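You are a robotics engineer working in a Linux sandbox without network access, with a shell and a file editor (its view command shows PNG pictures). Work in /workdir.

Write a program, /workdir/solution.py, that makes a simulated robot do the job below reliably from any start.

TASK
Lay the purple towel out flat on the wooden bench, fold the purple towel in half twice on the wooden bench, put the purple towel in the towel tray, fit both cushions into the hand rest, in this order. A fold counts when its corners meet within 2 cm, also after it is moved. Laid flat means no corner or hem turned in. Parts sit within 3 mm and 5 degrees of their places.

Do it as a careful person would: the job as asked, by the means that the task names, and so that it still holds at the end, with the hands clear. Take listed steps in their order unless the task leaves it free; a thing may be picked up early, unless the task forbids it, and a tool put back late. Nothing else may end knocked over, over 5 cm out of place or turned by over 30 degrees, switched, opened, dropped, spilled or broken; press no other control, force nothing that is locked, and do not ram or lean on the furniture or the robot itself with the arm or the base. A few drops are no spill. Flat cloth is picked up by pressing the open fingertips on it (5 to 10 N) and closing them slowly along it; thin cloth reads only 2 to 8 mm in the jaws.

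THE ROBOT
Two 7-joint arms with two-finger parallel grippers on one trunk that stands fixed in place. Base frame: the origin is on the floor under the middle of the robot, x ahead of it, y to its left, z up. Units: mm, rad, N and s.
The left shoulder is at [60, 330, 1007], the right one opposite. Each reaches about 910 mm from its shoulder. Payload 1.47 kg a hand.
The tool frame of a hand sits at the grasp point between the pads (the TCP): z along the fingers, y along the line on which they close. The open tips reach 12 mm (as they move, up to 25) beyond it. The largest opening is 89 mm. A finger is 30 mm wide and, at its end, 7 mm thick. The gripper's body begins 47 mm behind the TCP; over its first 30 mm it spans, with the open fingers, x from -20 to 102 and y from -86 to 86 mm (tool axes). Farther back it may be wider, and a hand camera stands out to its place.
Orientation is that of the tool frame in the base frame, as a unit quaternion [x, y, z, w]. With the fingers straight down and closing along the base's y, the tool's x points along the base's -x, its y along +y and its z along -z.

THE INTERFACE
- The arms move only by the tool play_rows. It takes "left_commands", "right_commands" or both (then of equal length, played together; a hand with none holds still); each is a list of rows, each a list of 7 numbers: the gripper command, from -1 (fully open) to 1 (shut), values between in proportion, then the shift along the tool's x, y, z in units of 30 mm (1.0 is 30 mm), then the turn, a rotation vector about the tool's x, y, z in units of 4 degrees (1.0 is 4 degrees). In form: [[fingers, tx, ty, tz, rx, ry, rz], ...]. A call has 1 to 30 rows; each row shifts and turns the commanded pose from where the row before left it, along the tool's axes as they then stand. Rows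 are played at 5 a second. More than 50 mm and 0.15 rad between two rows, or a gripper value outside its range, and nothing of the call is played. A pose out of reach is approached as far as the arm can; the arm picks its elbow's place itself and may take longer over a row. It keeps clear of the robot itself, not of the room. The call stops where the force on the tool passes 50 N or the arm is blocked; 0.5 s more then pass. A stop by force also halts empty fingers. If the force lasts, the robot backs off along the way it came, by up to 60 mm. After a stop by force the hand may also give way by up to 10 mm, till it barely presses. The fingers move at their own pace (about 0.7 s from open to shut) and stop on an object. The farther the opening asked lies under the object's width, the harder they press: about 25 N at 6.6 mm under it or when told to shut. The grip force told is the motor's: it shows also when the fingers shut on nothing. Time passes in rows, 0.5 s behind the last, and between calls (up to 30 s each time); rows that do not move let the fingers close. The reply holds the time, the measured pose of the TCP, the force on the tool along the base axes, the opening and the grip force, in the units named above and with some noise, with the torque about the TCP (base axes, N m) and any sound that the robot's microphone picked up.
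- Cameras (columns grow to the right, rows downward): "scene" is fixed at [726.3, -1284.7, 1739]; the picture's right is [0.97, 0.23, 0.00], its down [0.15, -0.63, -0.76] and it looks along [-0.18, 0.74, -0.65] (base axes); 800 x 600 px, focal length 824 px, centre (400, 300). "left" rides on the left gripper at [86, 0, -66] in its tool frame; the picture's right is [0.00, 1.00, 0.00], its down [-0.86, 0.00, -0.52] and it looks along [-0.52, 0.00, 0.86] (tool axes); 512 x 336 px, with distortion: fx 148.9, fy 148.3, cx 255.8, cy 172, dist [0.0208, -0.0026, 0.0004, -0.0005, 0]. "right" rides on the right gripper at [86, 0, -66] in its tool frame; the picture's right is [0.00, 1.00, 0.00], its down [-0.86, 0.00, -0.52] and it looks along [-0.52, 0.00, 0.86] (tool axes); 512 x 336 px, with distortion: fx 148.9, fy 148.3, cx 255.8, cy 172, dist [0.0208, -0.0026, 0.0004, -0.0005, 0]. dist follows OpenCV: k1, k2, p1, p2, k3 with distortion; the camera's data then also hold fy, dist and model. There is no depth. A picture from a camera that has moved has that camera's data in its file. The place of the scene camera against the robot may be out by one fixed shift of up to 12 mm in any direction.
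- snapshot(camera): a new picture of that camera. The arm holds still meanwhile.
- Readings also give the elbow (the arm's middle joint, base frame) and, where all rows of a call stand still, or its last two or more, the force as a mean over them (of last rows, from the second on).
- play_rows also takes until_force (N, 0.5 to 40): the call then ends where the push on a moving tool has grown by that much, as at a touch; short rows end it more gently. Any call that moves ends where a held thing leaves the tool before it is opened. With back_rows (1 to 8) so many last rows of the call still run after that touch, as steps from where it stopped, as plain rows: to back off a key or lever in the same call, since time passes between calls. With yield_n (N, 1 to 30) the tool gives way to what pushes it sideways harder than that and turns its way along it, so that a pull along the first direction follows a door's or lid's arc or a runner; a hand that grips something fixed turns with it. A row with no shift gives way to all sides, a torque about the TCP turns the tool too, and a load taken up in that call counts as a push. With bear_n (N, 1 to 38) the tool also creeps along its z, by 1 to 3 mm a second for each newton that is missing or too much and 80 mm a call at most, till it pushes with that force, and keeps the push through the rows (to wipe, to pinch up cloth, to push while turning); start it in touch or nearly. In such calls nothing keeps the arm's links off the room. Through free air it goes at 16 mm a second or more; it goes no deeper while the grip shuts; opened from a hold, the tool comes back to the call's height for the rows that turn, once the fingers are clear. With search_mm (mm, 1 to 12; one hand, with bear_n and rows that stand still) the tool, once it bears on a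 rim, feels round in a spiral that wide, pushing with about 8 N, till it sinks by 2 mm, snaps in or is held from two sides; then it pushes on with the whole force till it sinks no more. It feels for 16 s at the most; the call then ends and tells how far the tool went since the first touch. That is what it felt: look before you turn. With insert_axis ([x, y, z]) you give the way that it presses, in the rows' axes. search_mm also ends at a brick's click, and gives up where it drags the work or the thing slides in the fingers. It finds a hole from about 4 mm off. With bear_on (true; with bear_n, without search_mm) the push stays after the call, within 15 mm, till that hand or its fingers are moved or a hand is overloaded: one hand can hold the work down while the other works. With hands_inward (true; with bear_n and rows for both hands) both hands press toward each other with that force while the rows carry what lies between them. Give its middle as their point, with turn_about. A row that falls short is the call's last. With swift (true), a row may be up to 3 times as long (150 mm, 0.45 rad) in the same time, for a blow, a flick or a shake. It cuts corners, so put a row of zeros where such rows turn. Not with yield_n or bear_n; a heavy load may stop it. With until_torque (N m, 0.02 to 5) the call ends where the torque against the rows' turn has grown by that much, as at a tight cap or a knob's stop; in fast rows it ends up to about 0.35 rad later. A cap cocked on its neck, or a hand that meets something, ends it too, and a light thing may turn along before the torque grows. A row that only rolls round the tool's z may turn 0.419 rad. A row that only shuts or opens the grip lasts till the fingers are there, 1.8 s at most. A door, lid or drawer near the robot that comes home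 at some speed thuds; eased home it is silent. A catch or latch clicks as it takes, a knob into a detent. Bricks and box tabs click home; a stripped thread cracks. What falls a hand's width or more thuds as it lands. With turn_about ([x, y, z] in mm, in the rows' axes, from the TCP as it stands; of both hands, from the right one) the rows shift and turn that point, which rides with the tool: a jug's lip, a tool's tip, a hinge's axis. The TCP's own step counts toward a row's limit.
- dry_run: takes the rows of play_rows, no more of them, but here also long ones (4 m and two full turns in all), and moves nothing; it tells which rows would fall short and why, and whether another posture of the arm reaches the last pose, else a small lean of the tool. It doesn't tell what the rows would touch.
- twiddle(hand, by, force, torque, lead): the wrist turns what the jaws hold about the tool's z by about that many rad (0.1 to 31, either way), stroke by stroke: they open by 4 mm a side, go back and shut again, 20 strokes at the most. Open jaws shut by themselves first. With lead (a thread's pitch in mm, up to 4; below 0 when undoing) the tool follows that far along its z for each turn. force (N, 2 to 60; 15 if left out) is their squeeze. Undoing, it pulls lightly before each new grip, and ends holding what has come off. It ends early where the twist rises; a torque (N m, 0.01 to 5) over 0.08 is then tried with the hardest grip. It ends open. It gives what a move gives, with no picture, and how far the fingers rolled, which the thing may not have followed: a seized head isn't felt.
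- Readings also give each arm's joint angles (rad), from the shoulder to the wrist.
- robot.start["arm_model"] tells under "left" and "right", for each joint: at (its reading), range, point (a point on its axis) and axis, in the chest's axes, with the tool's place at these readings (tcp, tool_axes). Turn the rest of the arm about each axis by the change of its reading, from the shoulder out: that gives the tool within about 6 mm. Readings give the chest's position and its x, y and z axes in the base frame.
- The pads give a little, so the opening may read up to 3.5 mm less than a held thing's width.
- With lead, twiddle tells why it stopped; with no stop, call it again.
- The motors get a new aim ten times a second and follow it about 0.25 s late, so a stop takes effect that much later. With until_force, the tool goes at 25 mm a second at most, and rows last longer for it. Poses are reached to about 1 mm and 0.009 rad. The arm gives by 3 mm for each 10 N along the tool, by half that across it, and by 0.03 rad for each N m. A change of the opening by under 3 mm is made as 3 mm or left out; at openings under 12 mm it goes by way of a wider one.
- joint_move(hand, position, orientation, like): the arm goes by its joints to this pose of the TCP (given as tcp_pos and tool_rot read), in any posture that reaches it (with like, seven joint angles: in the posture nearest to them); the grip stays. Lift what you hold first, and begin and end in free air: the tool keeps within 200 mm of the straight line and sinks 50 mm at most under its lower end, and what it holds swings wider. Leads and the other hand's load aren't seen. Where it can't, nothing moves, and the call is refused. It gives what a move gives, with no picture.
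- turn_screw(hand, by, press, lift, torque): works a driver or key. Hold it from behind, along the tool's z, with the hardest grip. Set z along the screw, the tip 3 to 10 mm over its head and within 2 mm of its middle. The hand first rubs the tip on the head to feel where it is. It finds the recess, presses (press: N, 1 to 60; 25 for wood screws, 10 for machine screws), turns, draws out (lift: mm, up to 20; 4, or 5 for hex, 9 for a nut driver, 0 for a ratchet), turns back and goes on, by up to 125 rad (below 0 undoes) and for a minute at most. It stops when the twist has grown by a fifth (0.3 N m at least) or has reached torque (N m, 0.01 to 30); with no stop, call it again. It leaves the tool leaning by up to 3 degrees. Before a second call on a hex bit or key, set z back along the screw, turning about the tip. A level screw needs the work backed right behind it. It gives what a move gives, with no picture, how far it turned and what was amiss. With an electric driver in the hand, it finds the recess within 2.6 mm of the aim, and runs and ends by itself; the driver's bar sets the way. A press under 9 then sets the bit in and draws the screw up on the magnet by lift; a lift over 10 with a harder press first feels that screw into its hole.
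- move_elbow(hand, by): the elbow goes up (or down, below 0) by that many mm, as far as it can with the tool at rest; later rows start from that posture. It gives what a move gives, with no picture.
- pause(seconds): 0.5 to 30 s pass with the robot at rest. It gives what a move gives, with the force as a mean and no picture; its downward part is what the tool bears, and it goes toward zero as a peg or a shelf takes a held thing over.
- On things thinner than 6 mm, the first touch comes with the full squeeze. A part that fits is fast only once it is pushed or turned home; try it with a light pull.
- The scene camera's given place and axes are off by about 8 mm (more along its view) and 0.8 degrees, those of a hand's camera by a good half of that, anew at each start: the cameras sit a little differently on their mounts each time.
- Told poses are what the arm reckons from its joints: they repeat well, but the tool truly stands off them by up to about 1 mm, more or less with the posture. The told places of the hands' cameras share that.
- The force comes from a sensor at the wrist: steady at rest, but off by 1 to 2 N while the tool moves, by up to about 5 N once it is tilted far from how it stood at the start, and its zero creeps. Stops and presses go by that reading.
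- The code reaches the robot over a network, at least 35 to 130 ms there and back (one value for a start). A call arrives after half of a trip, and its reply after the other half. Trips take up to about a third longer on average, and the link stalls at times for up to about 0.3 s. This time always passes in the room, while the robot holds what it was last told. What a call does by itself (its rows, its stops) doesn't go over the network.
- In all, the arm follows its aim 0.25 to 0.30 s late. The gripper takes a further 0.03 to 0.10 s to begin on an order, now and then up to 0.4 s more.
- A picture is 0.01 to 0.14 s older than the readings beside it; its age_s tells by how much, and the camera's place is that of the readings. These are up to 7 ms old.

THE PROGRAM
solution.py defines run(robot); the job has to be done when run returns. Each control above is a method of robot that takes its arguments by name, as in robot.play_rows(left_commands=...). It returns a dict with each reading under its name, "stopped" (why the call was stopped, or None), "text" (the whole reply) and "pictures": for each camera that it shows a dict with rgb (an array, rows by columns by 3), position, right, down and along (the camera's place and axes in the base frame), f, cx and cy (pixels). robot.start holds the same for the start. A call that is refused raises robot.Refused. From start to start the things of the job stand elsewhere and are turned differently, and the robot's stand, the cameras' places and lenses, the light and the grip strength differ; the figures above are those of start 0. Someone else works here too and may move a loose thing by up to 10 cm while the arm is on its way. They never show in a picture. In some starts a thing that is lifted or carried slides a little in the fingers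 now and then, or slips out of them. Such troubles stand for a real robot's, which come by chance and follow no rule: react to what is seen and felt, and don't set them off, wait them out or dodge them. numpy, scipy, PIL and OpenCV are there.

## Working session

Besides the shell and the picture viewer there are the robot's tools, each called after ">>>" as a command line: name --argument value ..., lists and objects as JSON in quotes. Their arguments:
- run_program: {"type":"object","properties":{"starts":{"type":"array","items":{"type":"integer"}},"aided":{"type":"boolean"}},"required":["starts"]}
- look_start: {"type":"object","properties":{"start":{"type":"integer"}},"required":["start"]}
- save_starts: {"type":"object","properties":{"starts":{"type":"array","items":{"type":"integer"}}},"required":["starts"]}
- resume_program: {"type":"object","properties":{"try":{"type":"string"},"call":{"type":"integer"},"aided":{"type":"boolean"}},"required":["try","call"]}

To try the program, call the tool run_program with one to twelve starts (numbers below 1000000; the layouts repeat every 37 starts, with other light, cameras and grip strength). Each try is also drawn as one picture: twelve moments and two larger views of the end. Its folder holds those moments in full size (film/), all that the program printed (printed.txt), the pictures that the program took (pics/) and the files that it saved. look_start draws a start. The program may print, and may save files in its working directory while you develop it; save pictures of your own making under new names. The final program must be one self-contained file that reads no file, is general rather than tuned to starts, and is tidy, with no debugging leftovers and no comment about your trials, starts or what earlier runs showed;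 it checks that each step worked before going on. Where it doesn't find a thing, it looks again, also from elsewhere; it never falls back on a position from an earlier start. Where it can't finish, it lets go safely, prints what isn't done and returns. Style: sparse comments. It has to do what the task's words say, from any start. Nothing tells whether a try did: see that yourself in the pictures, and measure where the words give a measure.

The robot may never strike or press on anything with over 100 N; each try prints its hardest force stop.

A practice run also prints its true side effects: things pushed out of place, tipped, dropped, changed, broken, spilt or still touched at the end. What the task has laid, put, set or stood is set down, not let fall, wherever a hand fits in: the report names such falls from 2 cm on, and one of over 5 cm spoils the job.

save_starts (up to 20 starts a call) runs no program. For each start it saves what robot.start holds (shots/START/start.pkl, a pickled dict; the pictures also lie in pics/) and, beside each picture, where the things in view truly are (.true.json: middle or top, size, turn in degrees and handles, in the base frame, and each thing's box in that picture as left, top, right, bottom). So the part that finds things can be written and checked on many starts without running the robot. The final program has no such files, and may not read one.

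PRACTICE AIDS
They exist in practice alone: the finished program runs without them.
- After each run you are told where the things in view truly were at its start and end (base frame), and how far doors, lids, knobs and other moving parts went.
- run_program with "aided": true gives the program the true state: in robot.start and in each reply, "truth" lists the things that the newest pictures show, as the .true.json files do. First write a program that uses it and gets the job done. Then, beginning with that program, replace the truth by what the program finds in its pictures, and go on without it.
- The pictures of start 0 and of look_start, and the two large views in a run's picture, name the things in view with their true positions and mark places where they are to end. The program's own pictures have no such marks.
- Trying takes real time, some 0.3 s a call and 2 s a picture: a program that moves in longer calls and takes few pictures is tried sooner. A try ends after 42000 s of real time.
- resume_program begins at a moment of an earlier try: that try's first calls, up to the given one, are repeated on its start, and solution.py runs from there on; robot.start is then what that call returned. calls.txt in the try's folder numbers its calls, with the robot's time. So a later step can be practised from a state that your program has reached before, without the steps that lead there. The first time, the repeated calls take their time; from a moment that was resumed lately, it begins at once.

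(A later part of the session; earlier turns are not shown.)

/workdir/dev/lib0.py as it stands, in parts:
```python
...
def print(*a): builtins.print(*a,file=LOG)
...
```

```bash
cd /workdir && cat src/g_cloth.py src/h_fold.py
```

```text
LONG, SHORT = 400.0, 280.0
SIDE = {"left": 1, "right": -1}


class Bite:
    """A pinch at the cloth's edge: the inner finger stands depth inside it, the outer one just off it."""

    def __init__(self, edge, inward, depth=38.0, lean=0.0):
        self.still, self.lean = inward, inward * lean
        self.opening = depth + 11
        self.start = edge + inward * (depth - self.opening / 2)
        self.spot = edge + inward * (depth - 2)
        self.turn = bearing(inward) + 90

    @classmethod
    def at_tip(cls, tip, astride):
        """A narrow tip is better taken from both sides."""
        bite = cls(tip.point, -tip.out)
        if astride:
            bite.start = bite.spot = tip.point - 15 * tip.out
            bite.still, bite.turn = np.zeros(2), bite.turn - 90
        return bite


class Cloth:
    """Finds the towel and lays it out flat."""

    def __init__(self, cell):
        self.cell = cell
        self.middle = np.array([460.0, 200.0])
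        self.held_at = []
        self.tried = []
        self.heaped = True

    def look(self, layers=1):
        cell, height = self.cell, 380 if layers == 1 else 300
        for _ in range(4):
            aim = np.clip(self.middle, (420, -550), (600, 200))
            towel = towel_in(cell.look(HANDS[int(aim[1] < -130)], aim, height), cell.top + 5 * layers)
            if towel is None:
                self.middle, height = np.array([500.0, -400 if aim[1] > -130 else 100]), 400
                continue
            self.middle = (towel.line.min(0) + towel.line.max(0)) / 2
            if (np.abs(np.clip(self.middle, (420, -550), (600, 200)) - aim) < (60, 170)).all():
                note_towel(towel)  # dev
                return towel
        raise Unfinished("the towel is not in sight")

    def pinch(self, bites, force=7, thickness=12):
        """Presses the open fingertips on the cloth and sweeps its edge up; True if every hand holds some."""
        cell = self.cell
        for hand, bite in bites.items():
            cell.jaws[hand] = opening = bite.opening
        if not cell.travel({hand: cell.over(b.start, thickness, b.turn, b.lean) for hand, b in bites.items()}):
            return False
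        cell.grip(bites, *[opening] * 5, bear_n=force)
        note("press")  # dev
        cell.sweep({hand: bite.still for hand, bite in bites.items()}, opening, P.get("shut", 0), bear_n=force)
        note("shut")  # dev
        return all(cell.width(hand) > 2 for hand in bites)

    def holds(self, hands):
        return all(self.cell.width(hand) > 1.2 for hand in hands)

    def let_go(self, sides, opening=50):
        """Opens away from the side on which the cloth lies, and lifts."""
        self.cell.sweep(sides, 0, opening)
        self.cell.shift(sides, [0, 0, 70], 25)
        note("released")  # dev

    def bite(self, tip):
        again = sum(norm(tip.point - p) < 20 for p in self.tried)
        return Bite.at_tip(tip, (tip.grade < 0.3 and tip.angle < 100) != (again % 2 == 1))

    def reaches(self, hand, tip):
        return slack(hand, self.cell.over(tip.point - 15 * tip.out, 60, 0)) > 15

    def lane(self, hand):
        """The right and the left end of the stretch along which one hand trails the towel."""
        x, y = self.cell.place
        return np.array([[x - 55, y - 185], [x - 60, min(y + 200, 250 if hand == "left" else 110)]])

    def drag(self, towel, tip):
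        """Pulls the towel out by one tip; where there is no room for that, it is first carried back."""
        cell, bite = self.cell, self.bite(tip)
        hand = "left" if self.reaches("left", tip) and tip.point[1] > cell.place[1] - 200 else "right"
        lane = self.lane(hand)
        leftward = (lane[:, 1].mean() - towel.middle[1]) / 100 + tip.out[1] > 0
        origin, goal = lane if leftward else lane[::-1]
        room = min((goal - p) @ unit(goal - origin) for p in (towel.middle, bite.spot))
        direct = room > 150 and tip.out @ unit(goal - origin) > -0.5
        pull = unit(goal - (towel.middle if direct else origin))
        swing = wrap(bearing(pull) - bearing(tip.out))
        bite.turn += wrist_turns({hand: [(bite.spot, bite.turn), (goal, bite.turn + swing)]})[hand]
        note("drag", hand, bite.spot, goal, round(bite.turn), round(swing), bite.still.any(), direct)  # dev
        self.held_at = []
        if not self.pinch({hand: bite}):
            return self.let_go({hand: bite.still})
        if direct:
            way = [(bite.spot + 0.15 * (goal - bite.spot), 60, 0.3), (goal - 40 * pull, 60, 1)]
        else:
            above = np.array([cell.place[0] - 80, towel.middle[1]])
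            way = [(above, 410, 0.5), (origin - (30, 0), 410, 1), (origin, 300, 1), (goal - 40 * pull, 50, 1)]
        cell.move({hand: [cell.over(p, z, bite.turn + swing * part) for p, z, part in way + [(goal, 10, 1)]]}, 35)
        note("dragged")  # dev
        self.heaped = False
        self.held_at = [cell.at(hand)[:2] + pull * 20] if self.holds([hand]) else []
        self.middle = goal - 170 * pull
        self.let_go({hand: -pull * norm(bite.still)})

    def trail(self, hand):
        """Lays the hanging towel down across the bench from the one hand that still holds it."""
        cell, other = self.cell, HANDS[hand == "left"]
        origin, goal = self.lane(hand)[::-SIDE[hand]]
        cell.jaws[other] = OPEN
        cell.move({other: cell.parked(other)})
        turn = cell.at(hand)[3]
        cell.move({hand: [cell.over(origin, 330, turn), cell.over(goal, 10, turn)]}, 35)
        self.held_at, self.middle = [goal], (origin + goal) / 2
        self.let_go({hand: origin - goal})

    def spread(self, towel, tips):
        """Lifts an edge by its ends, pulls it taut and lays the towel down away from the robot."""
        cell = self.cell
        edge = tips[0].point - tips[1].point
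        flips = (towel.middle - tips[0].point) @ across(edge) < 0
        bites, swings, stations = {}, {}, {}
        for (hand, side), tip in zip(SIDE.items(), tips):
            swings[hand] = wrap(side * (135 if flips else 45) - bearing(tip.out)) + side * 90 * flips
            bite = bites[hand] = self.bite(tip)
            stations[hand] = [(bite.spot, bite.turn), (cell.place + (0, side * 140), bite.turn + swings[hand])]
        for hand, extra in wrist_turns(stations).items():
            bites[hand].turn += extra
        note("spread", [(b.spot, round(b.turn), round(swings[h]), b.still.any()) for h, b in bites.items()], flips)  # dev
        self.held_at = []
        if not self.pinch(bites):
            return self.let_go({hand: bite.still for hand, bite in bites.items()})

        def through(span, *stations, **options):
            cell.move({hand: [cell.over((x, cell.place[1] + side * span / 2), height, bites[hand].turn + swings[hand] * part,
                                        (-max(height - 35, 0) / 11, 0)) for x, height, part in stations]
                       for hand, side in SIDE.items()}, **options)
            return self.holds(HANDS)

        span = min(norm(bites["left"].spot - bites["right"].spot) + 5, LONG - 80)
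        start, end = cell.place[0] - SHORT / 2 - 30, cell.place[0] + SHORT / 2 - 30
        held = through(span, (start, SHORT + 10, 0.8), step=40)
        note("lifted")  # dev
        held = held and through(LONG - 35, (start, SHORT + 10, 0.8), step=5, until_force=3)
        note("taut")  # dev
        span = norm(cell.at("left")[:2] - cell.at("right")[:2]) - 6
        if held:
            through(span, (start + 10, SHORT - 30, 0.9), (end - 40, 35, 1), (end, P.get("low", 8), 1), step=25)
        note("laid")  # dev
        self.middle = cell.place
        holding = [hand for hand in HANDS if self.holds([hand])]
        if len(holding) == 1 and cell.at(holding[0])[2] > cell.top + 90:
            return self.trail(holding[0])
        inward = {hand: ray(-135 * side) for hand, side in SIDE.items()}
        self.held_at = [cell.at(hand)[:2] - 25 * inward[hand] for hand in holding]
        self.let_go({hand: inward[hand] * norm(bites[hand].still) for hand in HANDS})

    def just_held(self, tip):
        return max([1 - norm(tip.point - p) / 150 for p in self.held_at if norm(tip.point - p) < 55], default=0)

    def trust(self, tip, least=0):
        again = sum(norm(tip.point - p) < 20 for p in self.tried)
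        return max(tip.grade, 0.6 * self.just_held(tip), least) * 0.75 ** again

    def best_edge(self, towel):
        """The two places, far apart on one long hem, that are most likely its corners; the left hand's first."""
        ends = [t.hem_end(towel.line) for t in towel.tips if t.sure > 0.4 and 230 < t.runs[t.long] < 370]
        best, choice = 0.16, None
        for a, b in product(towel.tips + ends, repeat=2):
            edge = a.point - b.point
            if edge[1] < 120 or not 190 < norm(edge) < LONG + 15 or not all(map(self.reaches, HANDS, (a, b))):
                continue
            score = min(norm(edge) / 330, 1) * (0.7 if self.just_held(a) and self.just_held(b) else 1)
            for tip, other in ((a, b), (b, a)):
                score *= self.trust(tip, 0.55 * other.sure * other.points_at(tip, 12))
                score *= 1 - tip.sure * (1 - tip.points_at(other, 35))
            if score > best:
                best, choice = score, (a, b)
        return choice

    def best_tip(self, towel):
        def merit(tip):
            if self.heaped and towel.area < 0.33 * LONG * SHORT:
                sticks_out = (tip.point - towel.middle) @ ray(-15) / 100
                return (0.3 * tip.grade + sticks_out) * 0.7 ** sum(norm(tip.point - p) < 20 for p in self.tried)
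            return self.trust(tip) * (1 - 0.5 * self.just_held(tip)) + norm(tip.point - towel.middle) / 1000
        return max([tip for tip in towel.tips if any(self.reaches(hand, tip) for hand in HANDS)], key=merit)

    def open_up(self, towel):
        tips = self.best_edge(towel) or [self.best_tip(towel)]
        if len(tips) == 2:
            self.spread(towel, tips)
        else:
            self.drag(towel, tips[0])
        self.tried = self.tried[-3:] + [tip.point for tip in tips]


class Folder(Cloth):
    """Folds the towel twice and lays it in its tray."""

    def fold(self, grips, depth, inset, layers, short, aside=0):
        """Carries each corner in an arc to its mate; grips gives corner, mate and the lifted hem's way for each hand."""
        cell, bites = self.cell, {}
        for hand, (corner, mate, hem) in grips.items():
            bite = bites[hand] = Bite(corner + hem * inset, unit(mate - corner), depth, 2 * (layers - 1))
            bite.turn = wrist_turn(hand, bite.spot, bite.turn, near=bearing(-hem) if len(grips) == 2 else None)
        if not self.pinch(bites, 5 + 2 * layers, 8 + 4 * layers):
            return self.let_go({hand: bite.still for hand, bite in bites.items()}, depth + 14)

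        def arc(goals, angles):
            return {hand: [cell.over(bite.spot + (goals[hand] - bite.spot) * (1 - np.cos(a)) / 2,
                                     0.4 * norm(goals[hand] - bite.spot) * np.sin(a) + layers * (3 + 10.5 * a / np.pi),
                                     bite.turn) for a in np.radians(angles)] for hand, bite in bites.items()}

        goals = {hand: mate + hem * inset - bites[hand].still * (depth + short) for hand, (_, mate, hem) in grips.items()}
        cell.move(arc(goals, [22, 45, 68, 90]), 30)
        note("mid")  # dev
        for hand, (_, mate, hem) in grips.items():
            goals[hand] += corner_in(cell.picture(hand), cell.top + 4 * layers, mate, [bites[hand].still, -hem]) - mate
            keep("mid%d%s" % (layers, hand), (DEV["pic"], DEV["truth"], cell.mount[hand], mate, hem))  # dev
            note("mate", hand, mate, goals[hand] + bites[hand].still * (depth + short) - hem * inset)  # dev
        if len(goals) == 2:
            middle, along = (goals["left"] + goals["right"]) / 2, unit(goals["left"] - goals["right"])
            span = norm(bites["left"].spot - bites["right"].spot) + 2
            goals = {hand: middle + along * (side * span / 2 - aside) for hand, side in SIDE.items()}
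        cell.move(arc(goals, [112, 135, 158, 180]), 30)
        note("down")  # dev
        self.let_go({hand: -bite.still for hand, bite in bites.items()}, depth + 14)

    def fold_forward(self, corners):
        """Far hem to near hem; a little to the right, because the next fold pushes the inner layer out."""
        near_left, near_right, far_right, far_left = corners
        hem = unit(far_right - far_left)
        self.fold({"left": (far_left, near_left, hem), "right": (far_right, near_right, -hem)}, 36, 18, 1, 4, P.get("aside", 7))
        self.middle = (corners.mean(0) + corners[:2].mean(0)) / 2

    def fold_across(self, corners):
        near_left, near_right, _, far_left = corners
        self.fold({"left": (near_left, near_right, unit(far_left - near_left))}, 46, 30, 2, 5)
        self.middle = (corners.mean(0) + corners[1:3].mean(0)) / 2

    def carry(self, corners, tray):
        """Takes the folded towel by its closed end and lays it along the tray, free end first."""
        cell, middle, depth = self.cell, corners.mean(0), P.get("depth", 56)
        spine = corners[[0, 3]].mean(0)
        bite = Bite(spine, unit(middle - spine), depth, 5)
        back = ray(wrap(tray.turn, 180) + 180)
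        swing = wrap(bearing(back) - bearing(bite.still))
        bite.turn += wrist_turns({"right": [(bite.spot, bite.turn), (tray.middle, bite.turn + swing)]})["right"]
        self.middle = middle
        if not self.pinch({"right": bite}, P.get("force", 10), 34) or cell.width("right") < 7:
            return self.let_go({"right": bite.still}, depth + 14)
        length = 2 * norm(middle - spine) - depth
        cell.move({"right": [cell.over(bite.spot + bite.still * length * k, length * z + 15, bite.turn, bite.still * lean)
                             for k, z, lean in ((0.15, 0.4, 12), (0.55, 0.9, 25), (0.65, 1.35, 25))]}, 30)
        note("hang")  # dev
        shot("scene", "hang")  # dev
        goal = tray.middle - back * norm(middle - bite.spot)
        way = [cell.over(goal + back * length * k, length * z + 26, bite.turn + swing, back * lean)
               for k, z, lean in ((0.9, 1.28, 25), (0.85, 0.9, 25), (0.3, 0.35, 15), (0, 0, 5))]
        cell.move({"right": way[:1]}, 30)
        note("above")  # dev
        shot("scene", "above")  # dev
        if self.holds(["right"]):
            cell.move({"right": way[1:]}, 20)
            self.middle = tray.middle
        note("in")  # dev
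        self.let_go({"right": back}, depth + 14)

    def stow(self, find_tray):
        """Looks, then takes the next step that the towel's shape allows; a spoilt fold is opened again."""
        folds = 0
        for _ in range(P.get("ops", 16)):
            towel = self.look(2 ** folds)
            if folds == 2 and towel.middle[1] < self.cell.place[1] - 280:
                return True
            corners = towel.shaped(205, 145, (14, 12), 12) if folds == 2 else None
            if corners is not None:
                self.carry(corners, find_tray())
                continue
            corners = towel.shaped(LONG + 4, 140, (16, 11), 11) if folds else None
            if corners is not None:
                self.fold_across(corners)
                folds = 2
                continue
            if folds:
                folds, self.held_at = 0, []
                continue
            corners = towel.shaped(LONG - 1, SHORT - 2, (10, 11), 6.5)
            if corners is None:
                self.open_up(towel)
            else:
                self.fold_forward(corners)
                folds = 1
        return False
```

```bash
cd /workdir && cat src/c_things.py src/i_cushions.py
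```

```text
class Box:
    """A thing with a rectangular outline; turn is the bearing of its long side, fit how plain that outline was."""

    def __init__(self, middle, turn, size, height, fit=0.0):
        self.middle, self.turn, self.size, self.height, self.fit = np.array(middle), turn, np.array(size), height, fit

    def own(self, xy):
        return turned(xy - self.middle, -self.turn)

    def gap(self, xy):
        return norm(np.maximum(np.abs(self.own(xy)) - self.size / 2, 0))

    def settled(self, plan, rectangles):
        """The box shifted to where each (layer, middle, half size) is higher inside its sides than outside."""
        outs = np.repeat(ray(np.arange(4) * 90), 15, 0)
        square = outs + across(outs) * np.tile(np.linspace(-0.75, 0.75, 15), 4)[:, None]
        best, grid = np.r_[self.middle, self.turn], np.array(list(product(range(-4, 5), repeat=3)))
        for step in (2.0, 0.7, 0.25):
            trials, score = best + grid * step * (1, 1, 0.7), 0
            for layer, middle, half in rectangles:
                inner, outer = (plan.at(layer, trials[:, None, :2] + turned(middle + square * half + outs * off, trials[:, 2:]))
                                for off in (-1.2, 1.2))
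                score += np.nan_to_num(np.tanh(inner - outer)).mean(1) / len(rectangles)
            best = trials[np.argmax(score - 1e-4 * norm(grid))]
        return Box(best[:2], best[2], self.size, self.height, score.max())


def boxes_in(plan, mask, height, least):
    """The smallest rectangles round the blobs of a mask, largest first."""
    found = []
    for blob in blobs(mask, least / plan.cell ** 2):
        middle, size, turn = cv2.minAreaRect(plan.xy[blob].astype(np.float32))
        found.append(Box(middle, turn + 90 * (size[1] > size[0]), sorted(size, reverse=True), height))
    return found


def close_plan(view, box, top):
    reach = norm(box.size) / 2 + 20
    return Plan(view, box.middle - reach, box.middle + reach, top + box.height, 0.7)


def tray_in(view, top):
    plan = Plan(view, (150, -900), (1000, 100), top + TRAY[2], 2.0)
    for box in boxes_in(plan, closed(opened(plan.grey, 1), 2), TRAY[2], 15000):
        if (np.abs(box.size - TRAY[:2]) < 22).all():
            plan = close_plan(view, box, top)
            box = Box(box.middle, box.turn, TRAY[:2], TRAY[2])
            return box.settled(plan, [(ndimage.gaussian_filter(plan.grey * 2.5, 3), 0, box.size / 2)])


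def rest_in(view, top):
    """The hand rest, from the edges of its frame and pockets that no cushion hides."""
    plan = Plan(view, (350, -900), (1050, 100), top + REST[2], 3.0)
    looks = ((plan.gold | plan.glint) + 0.6 * plan.pink - plan.wood).astype(np.float32)
    offsets = np.moveaxis(np.mgrid[-34:35, -34:35], 0, -1) * plan.cell
    shapes = [Box((0, 0), turn, REST[:2], REST[2]).gap(offsets) == 0 for turn in range(0, 180, 4)]
    match = np.array([cv2.filter2D(looks, -1, shape / shape.sum()) for shape in shapes])
    best = np.unravel_index(match.argmax(), match.shape)
    box = Box(plan.xy[best[1:]], 4.0 * best[0], REST[:2], REST[2])
    if match.max() < 0.45 or plan.gold[box.gap(plan.xy) < 5].sum() < 40:
        return None
    plan = close_plan(view, box, top)
    light = np.where(grown(opened(plan.pink | (plan.rgb.max(2) < 60), 3), 3), np.nan, plan.light)
    pockets = [(-4 * light, (side * POCKET_STEP, 0), POCKET / 2) for side in (-1, 1)]
    return box.settled(plan, [(3 * light - 5 * plan.blue, 0, box.size / 2)] + pockets)


def cushion_at(view, top, guess):
    """The cushion near a guess, from the outline of its pad, which looks wider from aside."""
    box = Box(guess.middle, guess.turn, CUSHION[:2], guess.height)
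    plan = close_plan(view, box, top)
    slants = (np.outer([1, -1], box.own(view.place[:2])) - box.size / 2) / (view.place[2] - plan.z)
    ahead, behind = box.size / 2 + np.interp(slants, [-1.1, -0.4, 0, 0.8], [3.4, 0.2, 0.6, 8.6])
    return box.settled(plan, [(ndimage.gaussian_filter(plan.pink * 2.0, 2), (ahead - behind) / 2, (ahead + behind) / 2)])


def cushions_in(view, top, base):
    plan = Plan(view, (250, -900), (1050, 100), top + base + PAD_LEVEL, 1.5)
    return boxes_in(plan, opened(plan.pink, 3), base + PAD_LEVEL, 1000)


SEAT = REST[2] - 8.5
CARRY = SEAT + CUSHION[2] + 14


class Grip:
    """A way to move a level cushion between two places: held across or lengthwise, the fingers leaning along their pads."""

    def __init__(self, top, places, lengthwise, lean, sides):
        self.top, self.places, self.lengthwise, self.lean, self.sides = top, list(places), lengthwise, lean, sides
        self.width = CUSHION[1 - lengthwise] - 4
        self.opening = min(self.width + 17, OPEN)
        self.offset = np.zeros(2)

    def pose(self, end, base=None, above=0.0):
        """The hand's pose at the first or the second place, with the cushion's base this high over the bench."""
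        box = self.places[end]
        base = box.height - PAD_LEVEL if base is None else base
        turn = wrist_turn("right", box.middle, box.turn + 90 * self.lengthwise + self.sides[end], 360)
        level = self.top + base + above + 16 + 9 * np.sin(np.radians(self.lean)) + self.offset[1]
        at = pose(raised(box.middle - ray(turn) * self.offset[0], level), turn, ray(turn) * self.lean)
        return shifted(at, -frame(at)[:, 2] * tip_length(self.width))

    def cost(self, others):
        half, tip = self.opening / 2, tip_length(self.opening)
        hull = [(x * wide, half + out, tip - back) for wide, out, back in ((15, 7, 0), (9, 14, 18), (9, 24, 48)) for x in (-1, 1)]
        hull = np.array(hull + [(-20, half + 42, -47), (20, half + 42, -47), (102, 25, -47), (-42, 40, -77)])
        hull = np.vstack([hull, hull * (1, -1, 1)])
        cost = self.lean + 15 * self.lengthwise
        for end, place in enumerate(self.places):
            at, high = self.pose(end), self.pose(end, CARRY)
            points = at[:3] + hull @ frame(at).T
            for box in others:
                if box is not place and box.height > place.height - 10:
                    cost += 5 * np.maximum(5 - box.gap(points[:, :2]), 0) @ (points[:, 2] < self.top + box.height + 10)
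            twist = abs(high[3] - heading("right", high))
            cost += 40 * max(3 - slack("right", high), 0) + 0.03 * twist + 3 * max(twist - 125, 0)
        return cost


class Fitter:
    """Seats the cushions in the hand rest."""

    def __init__(self, cell, tray):
        self.cell, self.tray = cell, tray
        self.rest = self.home = None
        self.seated = []

    def lying(self, view):
        """The cushions on top of the rest."""
        found = cushions_in(view, self.cell.top, SEAT)
        return [cushion_at(view, self.cell.top, box) for box in found if self.rest.gap(box.middle) < 5]

    def loose(self, view):
        """All that shows of cushions on the bench, and those of them that show whole."""
        cell, spots = self.cell, [self.rest.middle - (110, 0)] + OVERVIEWS
        while True:
            eye, shrink = view.place[:2], 1 - SEAT / (view.place[2] - cell.top - PAD_LEVEL)
            found = [box for box in cushions_in(view, cell.top, 0) if self.rest.gap(eye + (box.middle - eye) * shrink) > 5]
            whole = [box for box in found if (np.abs(box.size - CUSHION[:2] - 3) < 11).all()]
            keep_pic("loose")  # dev
            if whole:
                return found, whole
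            if not spots:
                raise Unfinished("no cushion is in sight that lies pad up")
            view = cell.look("right", spots.pop(0), 300)

    def take(self, cushions, goal, others):
        """Picks up the cushion that is easiest to bring to the goal; gives the grip, or None if it is not in the hand."""
        cell = self.cell
        ways = product(cushions, (0, 1), range(0, 46, 5), product((0, 180), repeat=2))
        grip = min((Grip(cell.top, (box, goal), *way) for box, *way in ways), key=lambda grip: grip.cost(others))
        note("grip", grip.lengthwise, grip.lean, grip.sides, round(grip.cost(others)))  # dev
        cell.jaws["right"] = OPEN
        cell.travel({"right": grip.pose(0, above=75)})
        seen = cushion_at(cell.picture("right"), cell.top, grip.places[0])
        keep_pic("hover")  # dev
        note("seen", seen.middle, round(seen.turn, 1), round(seen.fit, 2), grip.places[0].own(seen.middle))  # dev
        if seen.fit < 0.5:
            return None
        grip.places[0], cell.jaws["right"] = seen, grip.opening
        if cell.move({"right": grip.pose(0, above=45)}, 8) and cell.move({"right": grip.pose(0)}, until_force=8):
            cell.grip(["right"], grip.width - 12)
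        note("closed")  # dev
        if self.holds(grip):
            # Leaning fingers push the cushion ahead a little as they shut.
            grip.offset = np.array([grip.lean / 20 + 0.7 * grip.lengthwise, self.height(grip, 0)])
            cell.move({"right": grip.pose(0, CARRY)}, 25)
            return grip
        self.release(grip)

    def holds(self, grip):
        return -9 < self.cell.width("right") - grip.width < 3

    def release(self, grip):
        self.cell.grip(["right"], grip.width + 7)
        self.cell.shift(["right"], [0, 0, 30], 10)
        note("released")  # dev

    def lower(self, grip, end):
        """Carries the cushion over one of its places and down till it touches; gives how high it then is over that place."""
        cell = self.cell
        cell.move({"right": [grip.pose(end, CARRY), grip.pose(end, above=24)]}, 25)
        note("above")  # dev
        if self.holds(grip):
            cell.move({"right": grip.pose(end, above=-9)}, 3, until_force=4)
        note("touch", round(self.height(grip, end), 1))  # dev
        note("touch")  # dev
        return self.height(grip, end)

    def height(self, grip, end):
        return self.cell.at("right")[2] - grip.pose(end)[2]

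    def insert(self, grip):
        """Lowers the cushion into its pocket, feeling for it if it meets the rim; if that fails, takes it back."""
        cell = self.cell
        if 3.5 < self.lower(grip, 1) < 20 and self.holds(grip):
            down = frame(cell.at("right")).T @ (0, 0, -1)
            cell.grip(["right"], *[cell.jaws["right"]] * 3, bear_n=9, search_mm=6, insert_axis=down.tolist())
            note("search", round(self.height(grip, 1), 1))  # dev
            note("search")  # dev
        if not -6 < self.height(grip, 1) < 5.5 and self.holds(grip):
            cell.move({"right": grip.pose(1, CARRY)}, 25)
            self.lower(grip, 0)
        self.release(grip)

    def sits(self, cushion, pockets):
        """Presses a cushion home with the shut fingers and feels from its height whether it is in."""
        if any(norm(cushion.middle - place) < 6 for place in self.seated):
            return True
        if all(norm(cushion.middle - pocket.middle) > 14 for pocket in pockets):
            return False
        cell, way = self.cell, heading("right", cushion.middle)
        for lean in range(0, 46, 5):
            edge = 15 * ray(-lean) * (lean > 0)
            home = cell.over(cushion.middle + ray(way) * edge[0], SEAT + CUSHION[2] - edge[1], way, ray(way) * lean)
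            if slack("right", shifted(home, [0, 0, 30])) > 3:
                break
        cell.jaws["right"] = 0
        cell.travel({"right": shifted(home, [0, 0, 25])})
        cell.move({"right": shifted(home, [0, 0, -12])}, 3, until_force=10)
        proud = cell.at("right")[2] - home[2] + 0.3 * cell.read("right", "contact_force")[2]
        note("proud", round(proud, 1), lean)  # dev
        note("pressed")  # dev
        cell.shift(["right"], [0, 0, 30], 15)
        if -8 < proud < 3:
            self.seated.append(cushion.middle)
        return -8 < proud < 3

    def fit(self):
        cell = self.cell
        for _ in range(P.get("rounds", 12)):
            rest, view = cell.locate(rest_in, "hand rest", REST[2] + 170, self.rest and self.rest.middle)
            self.rest = rest
            pockets = [Box(rest.middle + side * POCKET_STEP * ray(rest.turn), rest.turn, POCKET, SEAT + PAD_LEVEL) for side in (-1, 1)]
            lying = self.lying(view)
            note("pockets", rest.middle, round(rest.turn, 1), round(rest.fit, 2), [(rest.own(f.middle), round(wrap(f.turn - rest.turn, 180), 1), round(f.fit, 2)) for f in lying])  # dev
            keep_pic("rest")  # dev
            others = lying + [self.tray, Box(rest.middle, rest.turn, REST[:2] + (0, 8), REST[2])]
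            astray = [cushion for cushion in lying if not self.sits(cushion, pockets)]
            if astray:
                grip = self.take(astray, self.home, others)
                if grip:
                    self.lower(grip, 1)
                    self.release(grip)
            elif len(lying) == 2:
                return True
            else:
                free = [pocket for pocket in pockets if all(pocket.gap(cushion.middle) > 0 for cushion in lying)]
                found, whole = self.loose(view)
                grip = self.take(whole, max(free, key=lambda pocket: norm(pocket.middle - SHOULDER["right"][:2])), others + found)
                if grip:
                    self.home = grip.places[0]
                    self.insert(grip)
        return False
```

```bash
cd /workdir && cat dev/hooks.py dev/build.py dev/e6.py dev/sm.py dev/views.py dev/decide.py dev/d.py
```

```text
import pickle, time, builtins, traceback
LOG = open('log.txt', 'a', buffering=1)
np.set_printoptions(precision=1, suppress=True, linewidth=220, legacy='1.25')
DEV = {'cell': None, 'n': 0, 'calls': 0, 't0': time.time()}
def log(*a): builtins.print(*a, file=LOG)
def thing(name):
    return [o for o in DEV.get('truth') or [] if o['name'] == name]
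def tw():
    t = thing('purple towel')
    return 'T %s open %.2f top %d' % (np.array(t[0]['own_corners']).astype(int).tolist(), t[0]['lies_open'], t[0]['top_z']) if t else ''
def note(tag, *a):
    c = DEV['cell']
    if a:
        log('*', tag, *a); return
    log('[%d] %s t=%.1f wall=%d' % (DEV['calls'], tag, c.state.get('time_s', 0), time.time() - DEV['t0']),
        *['%s %s sw%d F%s w%.1f g%.0f' % (h[0], c.at(h), c.swivel(h), c.read(h, 'contact_force'), c.width(h), c.read(h, 'gripper_force')) for h in HANDS if c.at(h)[2] < 950 or c.jaws[h] < 20])
    if P.get('things'): log('      ', things())
    elif tw(): log('      ', tw())
def things():
    R = thing('hand rest')
    if R: DEV['rest'] = R[0]
    R = DEV.get('rest')
    if not R: return 'Q'
    c = np.array(R['centre'][:2])
    return 'Q rest %s %s t%s ' % (R['centre'], R['yaw'], R['tilt']) + ' '.join('c%s %s t%s rel%s' % (o['centre'], o['yaw'], o['tilt'], turned(np.array(o['centre'][:2]) - c, -R['yaw'])) for o in thing('cushion'))
def keep_pic(name):
    DEV['k'] = DEV.get('k', 0) + 1
    keep('p%02d_%s' % (DEV['k'], name), (DEV['pic'], DEV.get('truth'), DEV['mount']))
def keep(name, obj):
    pickle.dump(obj, open(name + '.pkl', 'wb'))
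def note_towel(t):
    DEV['n'] += 1
    keep('v%02d' % DEV['n'], (DEV['pic'], DEV.get('truth'), DEV['mount']))
    log('[%d] look v%02d area %.2f' % (DEV['calls'], DEV['n'], t.area / 112000), [(tp.point.astype(int).tolist(), round(float(tp.grade), 2)) for tp in t.tips])
    if tw(): log('      ', tw())
class Spy:
    def __init__(s, robot):
        s._r = robot; s.start = robot.start; s.Refused = robot.Refused
        DEV['truth'] = robot.start.get('truth')
    def __getattr__(s, name):
        f = getattr(s._r, name)
        def call(**k):
            r = f(**k); DEV['calls'] += 1
            if r.get('truth'): DEV['truth'] = r['truth']
            if name == 'snapshot':
                DEV['pic'] = r['pictures'][k['camera']]
                DEV['mount'] = DEV['cell'].mount.get(k['camera']) if DEV['cell'] else None
            else:
                extra = [l[:200] for l in r['text'].split('\n') if l and not l.startswith(('time_s', 'left_', 'right_', 'chest', 'left joints', 'right joints', 'hardest press', 'stops so far'))]
                extra = [e if 'as much as was asked' not in e else 'touch' for e in extra]
                extra = [e for e in extra if name != 'move_elbow' or 'out of reach' not in e]
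                if extra: log('   TXT[%d]' % DEV['calls'], extra)
            return r
        return call
_init = Cell.__init__
def _cell_init(self, robot):
    DEV['cell'] = self
    global calibrate
    resumed = not ('pictures' in robot.start and 'left' in (robot.start['pictures'] or {}) and robot.start.get('time_s', 1) == 0)
    if resumed:
        import glob, os
        st = os.path.basename(os.getcwd())
        log('cwd', os.getcwd())
        robot.start['pictures'] = {h: h for h in HANDS}
        mounts = MOUNTS(robot)
        calibrate = lambda h: mounts[h]
    _init(self, Spy(robot))
    if resumed:
        self.jaws = {h: (self.width(h) if self.width(h) > 12 else 0) for h in HANDS}
        self.jaws = {h: (OPEN if w > 86 else w) for h, w in self.jaws.items()}
    log('mount', self.mount)
    keep('mount', self.mount)
Cell.__init__ = _cell_init
def shot(cam, name):
    r = DEV['cell'].robot.snapshot(camera=cam)
    keep(name, (r['pictures'][cam], DEV.get('truth'), DEV['cell'].mount.get(cam)))

def MOUNTS(robot):
    import glob
    bench = [o for o in robot.start['truth'] if 'tray' in o['name'] and 'centre' in o]
    return RESUME_MOUNT(robot)
def corners(): return np.array(thing('purple towel')[0]['own_corners'])
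import os
START=int(os.getcwd().split('start')[-1].split('_')[0])
P={}
import sys,glob,re
# usage: build.py [devfile ...]   (none: final)
src=''.join(open(f).read() for f in sorted(glob.glob('/workdir/src/[a-z]_*.py')))
if len(sys.argv)>1:
    src+='\n\n'+open('/workdir/dev/hooks.py').read()
    for f in sys.argv[1:]:
        if f!='-': src+='\n\n'+open(f).read()
else:
    src=''.join(l for l in src.splitlines(True) if not l.rstrip().endswith('# dev'))
compile(src,'solution.py','exec')
open('/workdir/solution.py','w').write(src)
print(len(src.splitlines()),'lines')
class TT: pass
def true_tray():
    T=DEV['tray']; t=TT(); t.middle=np.array(T['centre'][:2],float); t.turn=T['yaw']+90; return t
def run(robot):
    P.update({0:dict(shut=0.5,low=14),30:dict(shut=0.5,low=8),9:dict(low=14),4:dict(low=8)}.get(START,{}),ops=9)
    cell = Cell(robot)
    DEV['tray']=thing('towel tray')[0]
    cell.place[1]=np.clip(thing('wooden bench')[0]['top'][1]*0.5+100,0,130)
    log('place',cell.place,P)
    cloth = Folder(cell)
    try:
        log('STOWED',cloth.stow(true_tray))
    except Exception:
        log(traceback.format_exc())
    note('end')
# compact summary of logs: sm.py run [all]
import sys,re,glob,numpy as np
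for d in sorted(glob.glob('/workdir/runs/%s_start*'%sys.argv[1]),key=lambda s:int(re.findall(r'start(\d+)',s)[0])):
    if len(sys.argv)>2 and d.split('start')[1] not in sys.argv[2:]: continue
    print('==',d[14:]); out=''; L=open(d+'/log.txt').read().split('\n')
    for i,l in enumerate(L):
        T=L[i+1] if i+1<len(L) and L[i+1].startswith('       T') else ''
        if ' look v' in l:
            print(out) if out else 0
            out=re.search(r'\[\d+\] look (v\d+) area ([\d.]+)',l).group(0).replace('look ','').replace('area ','')
            if T:
                C=np.array(eval(re.search(r'\[\[.*\]\]',T).group(0))); D=np.linalg.norm(C[:,None,:2]-C[:,:2],axis=-1); op=float(re.search(r'open ([\d.]+)',T).group(1))
                if D.max()<60: out+=' spread %.0f rel %s z%s'%(D.max(),(C-C[C[:,2].argmin()])[:,:2].tolist(),(C[:,2]-740).tolist())
                elif np.sort(D.ravel())[7]<40: out+=' pairs %s %s'%((C[0]-C[3]).tolist(),(C[1]-C[2]).tolist())
                elif op>0.9: out+=' open %.2f z%s'%(op,(C[:,2]-740).tolist())
        elif l.startswith('* sides') and 'inf' not in l and float(l.split()[-2])<16: out+=' '+re.sub(r'\.\d| +(?= )','',l[8:l.index(']')+1])+l[l.index(']')+1:]
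        elif l.startswith('* drag'): out+=' drag'+l[7].upper()+('' if l.endswith('True') else '^')
        elif l.startswith('* spread'): out+=' spread'+('F' if l.endswith('True') else '')
        elif ' shut t=' in l or ' hang t=' in l or ' above t=' in l: out+=' '+l.split()[1][:2]+'('+','.join('%s/%s'%m for m in re.findall(r'w([\d.]+) g(\d+)',l) if float(m[0])<80)+')'
        elif 'TXT' in l and "['touch']" not in l: out+=' !'+l.strip()[3:110]
        elif l.startswith(('* swivel','* refused')): out+=' '+l[2:18]
        elif l.startswith(('STOWED','Traceback','  File','place','<run','R ')) or 'Error' in l: out+='\n'+l[:200]+'\n'
        elif ' end t=' in l: out+=' '+' '.join(l.split()[:4])
    print(out)
exec(open('/workdir/dev/d.py').read())
# usage: views.py cols width rundir...
ims=[];labs=[]
for d in sys.argv[3:]:
    for f in (sorted(glob.glob(d+'/v[0-9][0-9].pkl')) if not d.endswith('.pkl') else [d]):
        p,t,m=load(f); v=View(p,m); tw=towel_in(v,745)
        if tw is None: continue
        im=draw(tw,t); c=Image.new('RGB',(520,460)); c.paste(im,((520-im.width)//2,(460-im.height)//2))
        ims.append(c); labs.append(f[5:-4]+' %s'%tw.middle.astype(int))
mont(ims,'/workdir/view/a.png',int(sys.argv[1]),int(sys.argv[2]),labs)
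exec(open('/workdir/dev/d.py').read())
np.set_printoptions(precision=0, suppress=True, linewidth=200, legacy='1.25')
class Stop(Exception): pass
def note(tag,*a):
    if a and tag!='sides': print('    ',tag,*[str(x).replace('array','') for x in a])
cell=Cell.__new__(Cell); cell.top=740.; cell.place=np.array([540.,50])
ims=[];labs=[]
for d in sys.argv[1:]:
  for f in (sorted(glob.glob(d+'/v[0-9][0-9].pkl')) if not d.endswith('.pkl') else [d]):
    p,t,m=load(f); tw=towel_in(View(p,m),745)
    c=Cloth(cell)
    def pinch(b,*a): raise Stop
    c.pinch=pinch
    print(f[5:-4],end='')
    tips=[]
    if tw.shaped(399,278,(10,11),6.5) is not None: print('    FLAT')
    else:
        tips=c.best_edge(tw) or [c.best_tip(tw)]
        try: c.spread(tw,tips) if len(tips)==2 else c.drag(tw,tips[0])
        except Stop: pass
    im=draw(tw,t,extra=[x.point for x in tips]); k=Image.new('RGB',(520,460)); k.paste(im,((520-im.width)//2,(460-im.height)//2)); ims.append(k); labs.append(f[5:-4])
mont(ims,'/workdir/view/a.png',7,270,labs)
import sys,glob,pickle,os,json
sys.path.insert(0,'/workdir/dev')
for f in sorted(glob.glob('/workdir/src/[a-y]_*.py')): exec(compile(open(f).read(),f,'exec'))
P={}
def note(*a): pass
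from PIL import Image
from mont import mont
np.set_printoptions(precision=2, suppress=True, linewidth=200)
def load(f): return pickle.load(open(f,'rb'))
def rect(v,c,half,z,res=0.5,yaw=0):
    hx,hy=(half,half) if np.isscalar(half) else half
    a,b=np.meshgrid(np.arange(-hx,hx,res),np.arange(hy,-hy,-res))
    Q=raised(np.array(c[:2])+a[...,None]*ray(yaw)+b[...,None]*ray(yaw+90),z)
    uv=v.project(Q).astype(np.float32)
    return np.clip(cv2.remap(v.rgb,uv[...,0],uv[...,1],cv2.INTER_CUBIC),0,255).astype(np.uint8)
def thing(t,n): return [o for o in t if o['name']==n]
def draw(t,truth=None,size=None,extra=()):
    pl=t.plan; im=np.clip(pl.rgb,0,255).astype(np.uint8)
    k=1.0
    im=np.ascontiguousarray(im[::-1,::-1]); H,W=im.shape[:2]
    def px(p): q=(np.array(p[:2])-pl.low)/pl.cell; return int(round(W-1-q[1])),int(round(H-1-q[0]))
    for p in t.line[::2]:
        x,y=px(p); im[np.clip(y,0,H-1),np.clip(x,0,W-1)]=(255,0,0)
    for tp in t.tips:
        cv2.circle(im,px(tp.point),3,(0,255,0),1)
        if tp.sure>0.2: cv2.line(im,px(tp.point),px(tp.point+tp.hems[tp.long]*60*tp.sure),(0,160,0),3)
        cv2.putText(im,'%.2f %d'%(tp.grade,tp.angle),tuple(np.add(px(tp.point+tp.out*18),(-25,0)).tolist()),0,0.4,(0,0,0),1,cv2.LINE_AA)
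        cv2.putText(im,'%d %d'%tuple(tp.runs),tuple(np.add(px(tp.point+tp.out*18),(-25,12)).tolist()),0,0.35,(0,0,120),1,cv2.LINE_AA)
    if truth:
        for o in thing(truth,'purple towel'):
            for i,c in enumerate(o['own_corners']):
                cv2.drawMarker(im,px(c),(0,0,255),cv2.MARKER_CROSS,7); cv2.putText(im,str(i),px(c),0,0.4,(0,255,255),1)
    for p in extra: cv2.circle(im,px(p),7,(255,255,0),2)
    return Image.fromarray(im)
```

```bash
cd /workdir && python3 dev/sm.py 016 | cut -c1-220 | head -120; ls runs/016_start0 | head -60
```

```text
== 016_start0

place [540.   27.5] {'shut': 0.5, 'low': 14, 'ops': 9}

[3] v01 0.26 dragL sh(6.8/5)
[14] v02 0.39 spread sh(5.3/6,4.1/25)
[27] v03 0.92 open 0.94 z[3, 5, 6, 3] [369 263 378 279] 14.7 0.93 spreadF sh(4.1/6,5.6/18)
[40] v04 0.92 open 0.94 z[13, 10, 3, 3] spreadF sh(4.4/25,4.1/6)
[53] v05 0.97 open 0.99 z[3, 6, 9, 8] [400 276 383 280] 8.2 0.98 spreadF sh(4.1/9,4.4/7)
[66] v06 0.96 open 0.97 z[10, 11, 3, 3] [404 262 399 275. ] 5.2 0.97 spread sh(3.6/8,4.4/25)
[78] v07 0.99 open 1.00 z[7, 7, 3, 3] [399 277 397 275] 5.1 1.0 sh(4.8/25,4.4/25)
[92] v08 0.49 pairs [-14, -16, 9] [6, -2, 5] [402 130 403. 142] 13.3 0.97
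[94] v09 0.51 pairs [-14, -16, 9] [6, -2, 5] [407 133 407. 144. ] 13.3 0.51 spread sh(4.8/25,5.3/5)
STOWED False
 [103] end t=241.5 wall=1968
== 016_start4

place [540.    2.5] {'low': 8, 'ops': 9}

[4] v01 0.29 dragL sh(8.0/10)
[15] v02 0.43 spread sh(4.0/27,6.8/15)
[28] v03 0.80 [315 281. 337 277] 11.8 0.81 spreadF sh(4.0/11,4.8/28)
[41] v04 0.82 [337 297 312 279] 14.0 0.83 spread sh(4.0/7,4.0/28)
[53] v05 0.82 [338 290 311 272] 8.7 0.83 spread sh(3.6/8,4.8/16)
[65] v06 0.82 [340 286 313 278] 8.1 0.83 spreadF sh(4.8/29,4.4/28)
[77] v07 0.92 open 0.92 z[3, 3, 3, 6] [402 252 337 277] 11.0 0.93 spread sh(3.2/28,2.8/28)
[89] v08 0.93 open 0.95 z[3, 3, 3, 3] spreadF sh(4.4/28,4.4/28)
[102] v09 0.97 open 0.99 z[3, 11, 7, 9] [401 272 383 279] 6.7 0.98 spreadF sh(4.4/28,4.0/6)
STOWED False
 [111] end t=268.2 wall=2380
== 016_start9

place [540.   27.5] {'low': 14, 'ops': 9}

[3] v01 0.29 dragL sh(8.4/13)
[14] v02 0.49 spread sh(4.3/28,3.6/28)
[26] v03 0.92 open 0.93 z[3, 3, 9, 3] [401 250 357 277] 14.4 0.93 spreadF sh(3.6/10,4.8/28)
[40] v04 0.99 open 1.00 z[5, 11, 6, 10] [395 274 396 275] 3.9 1.0 sh(6.4/16,5.2/18)
[54] v05 0.52 pairs [5, -4, 3] [16, -2, 5] [393 138 414 134] 5.8 1.02 sh(11.6/26)
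[65] v06 0.26 spread 16 rel [[9, -1], [16, -1], [0, 0], [2, 6]] z[24, 9, 6, 29] [198 141 197 149] 7.0 0.97 sh(12.7/28) ha(12.0/27) ab(11.6/26)
[81] v07 0.37 spread 34 rel [[-33, -10], [-3, -9], [0, 0], [-19, 8]] z[35, 12, 7, 38]
STOWED True
 [81] end t=171.4 wall=1379
== 016_start30

place [540.  102.5] {'shut': 0.5, 'low': 8, 'ops': 9}

[3] v01 0.29 dragL sh(8.8/7)
[14] v02 0.59 spread sh(4.0/24,4.5/24)
[27] v03 0.78 [305 257 304 280. ] 11.7 0.79 spreadF sh(3.2/24,4.0/6) ![33] ['stopped in row 8 (right hand): the held thing left the tool; the commanded pose is now the measured 
[40] v04 0.37 spread sh(6.4/15,4.8/6)
[52] v05 0.72 [272 385 333 193] 7.6 0.73 dragL^ sh(3.5/4)
[64] v06 0.41 dragR^ sh(4.0/5) ![69] ['right hand out of reach, approached as far as the arm can: row 14 (row 14: the arm is stretched; sho ![71] ['right hand out of reach, approached as far as the arm can: row 2 (row 2:
[74] v07 0.18 dragL sh(6.4/4)
[84] v08 0.27 [198 132. 192 148] 15.7 0.28 dragL sh(4.0/24)
[95] v09 0.30 dragL^ sh(5.6/15)
STOWED False
 [104] end t=259.5 wall=2021
calls.txt
film
film.png
log.txt
mid1left.pkl
mid1right.pkl
mount.pkl
pics
printed.txt
solution.py
v01.pkl
v02.pkl
v03.pkl
v04.pkl
v05.pkl
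v06.pkl
v07.pkl
v08.pkl
v09.pkl
```

```bash
cd /workdir && python3 dev/views.py 9 210 runs/016_start0 runs/016_start4 runs/016_start30 runs/016_start9 && python3 -c "
from PIL import Image; print(Image.open('/workdir/view/a.png').size)"
```

```text
(1890, 740)
```

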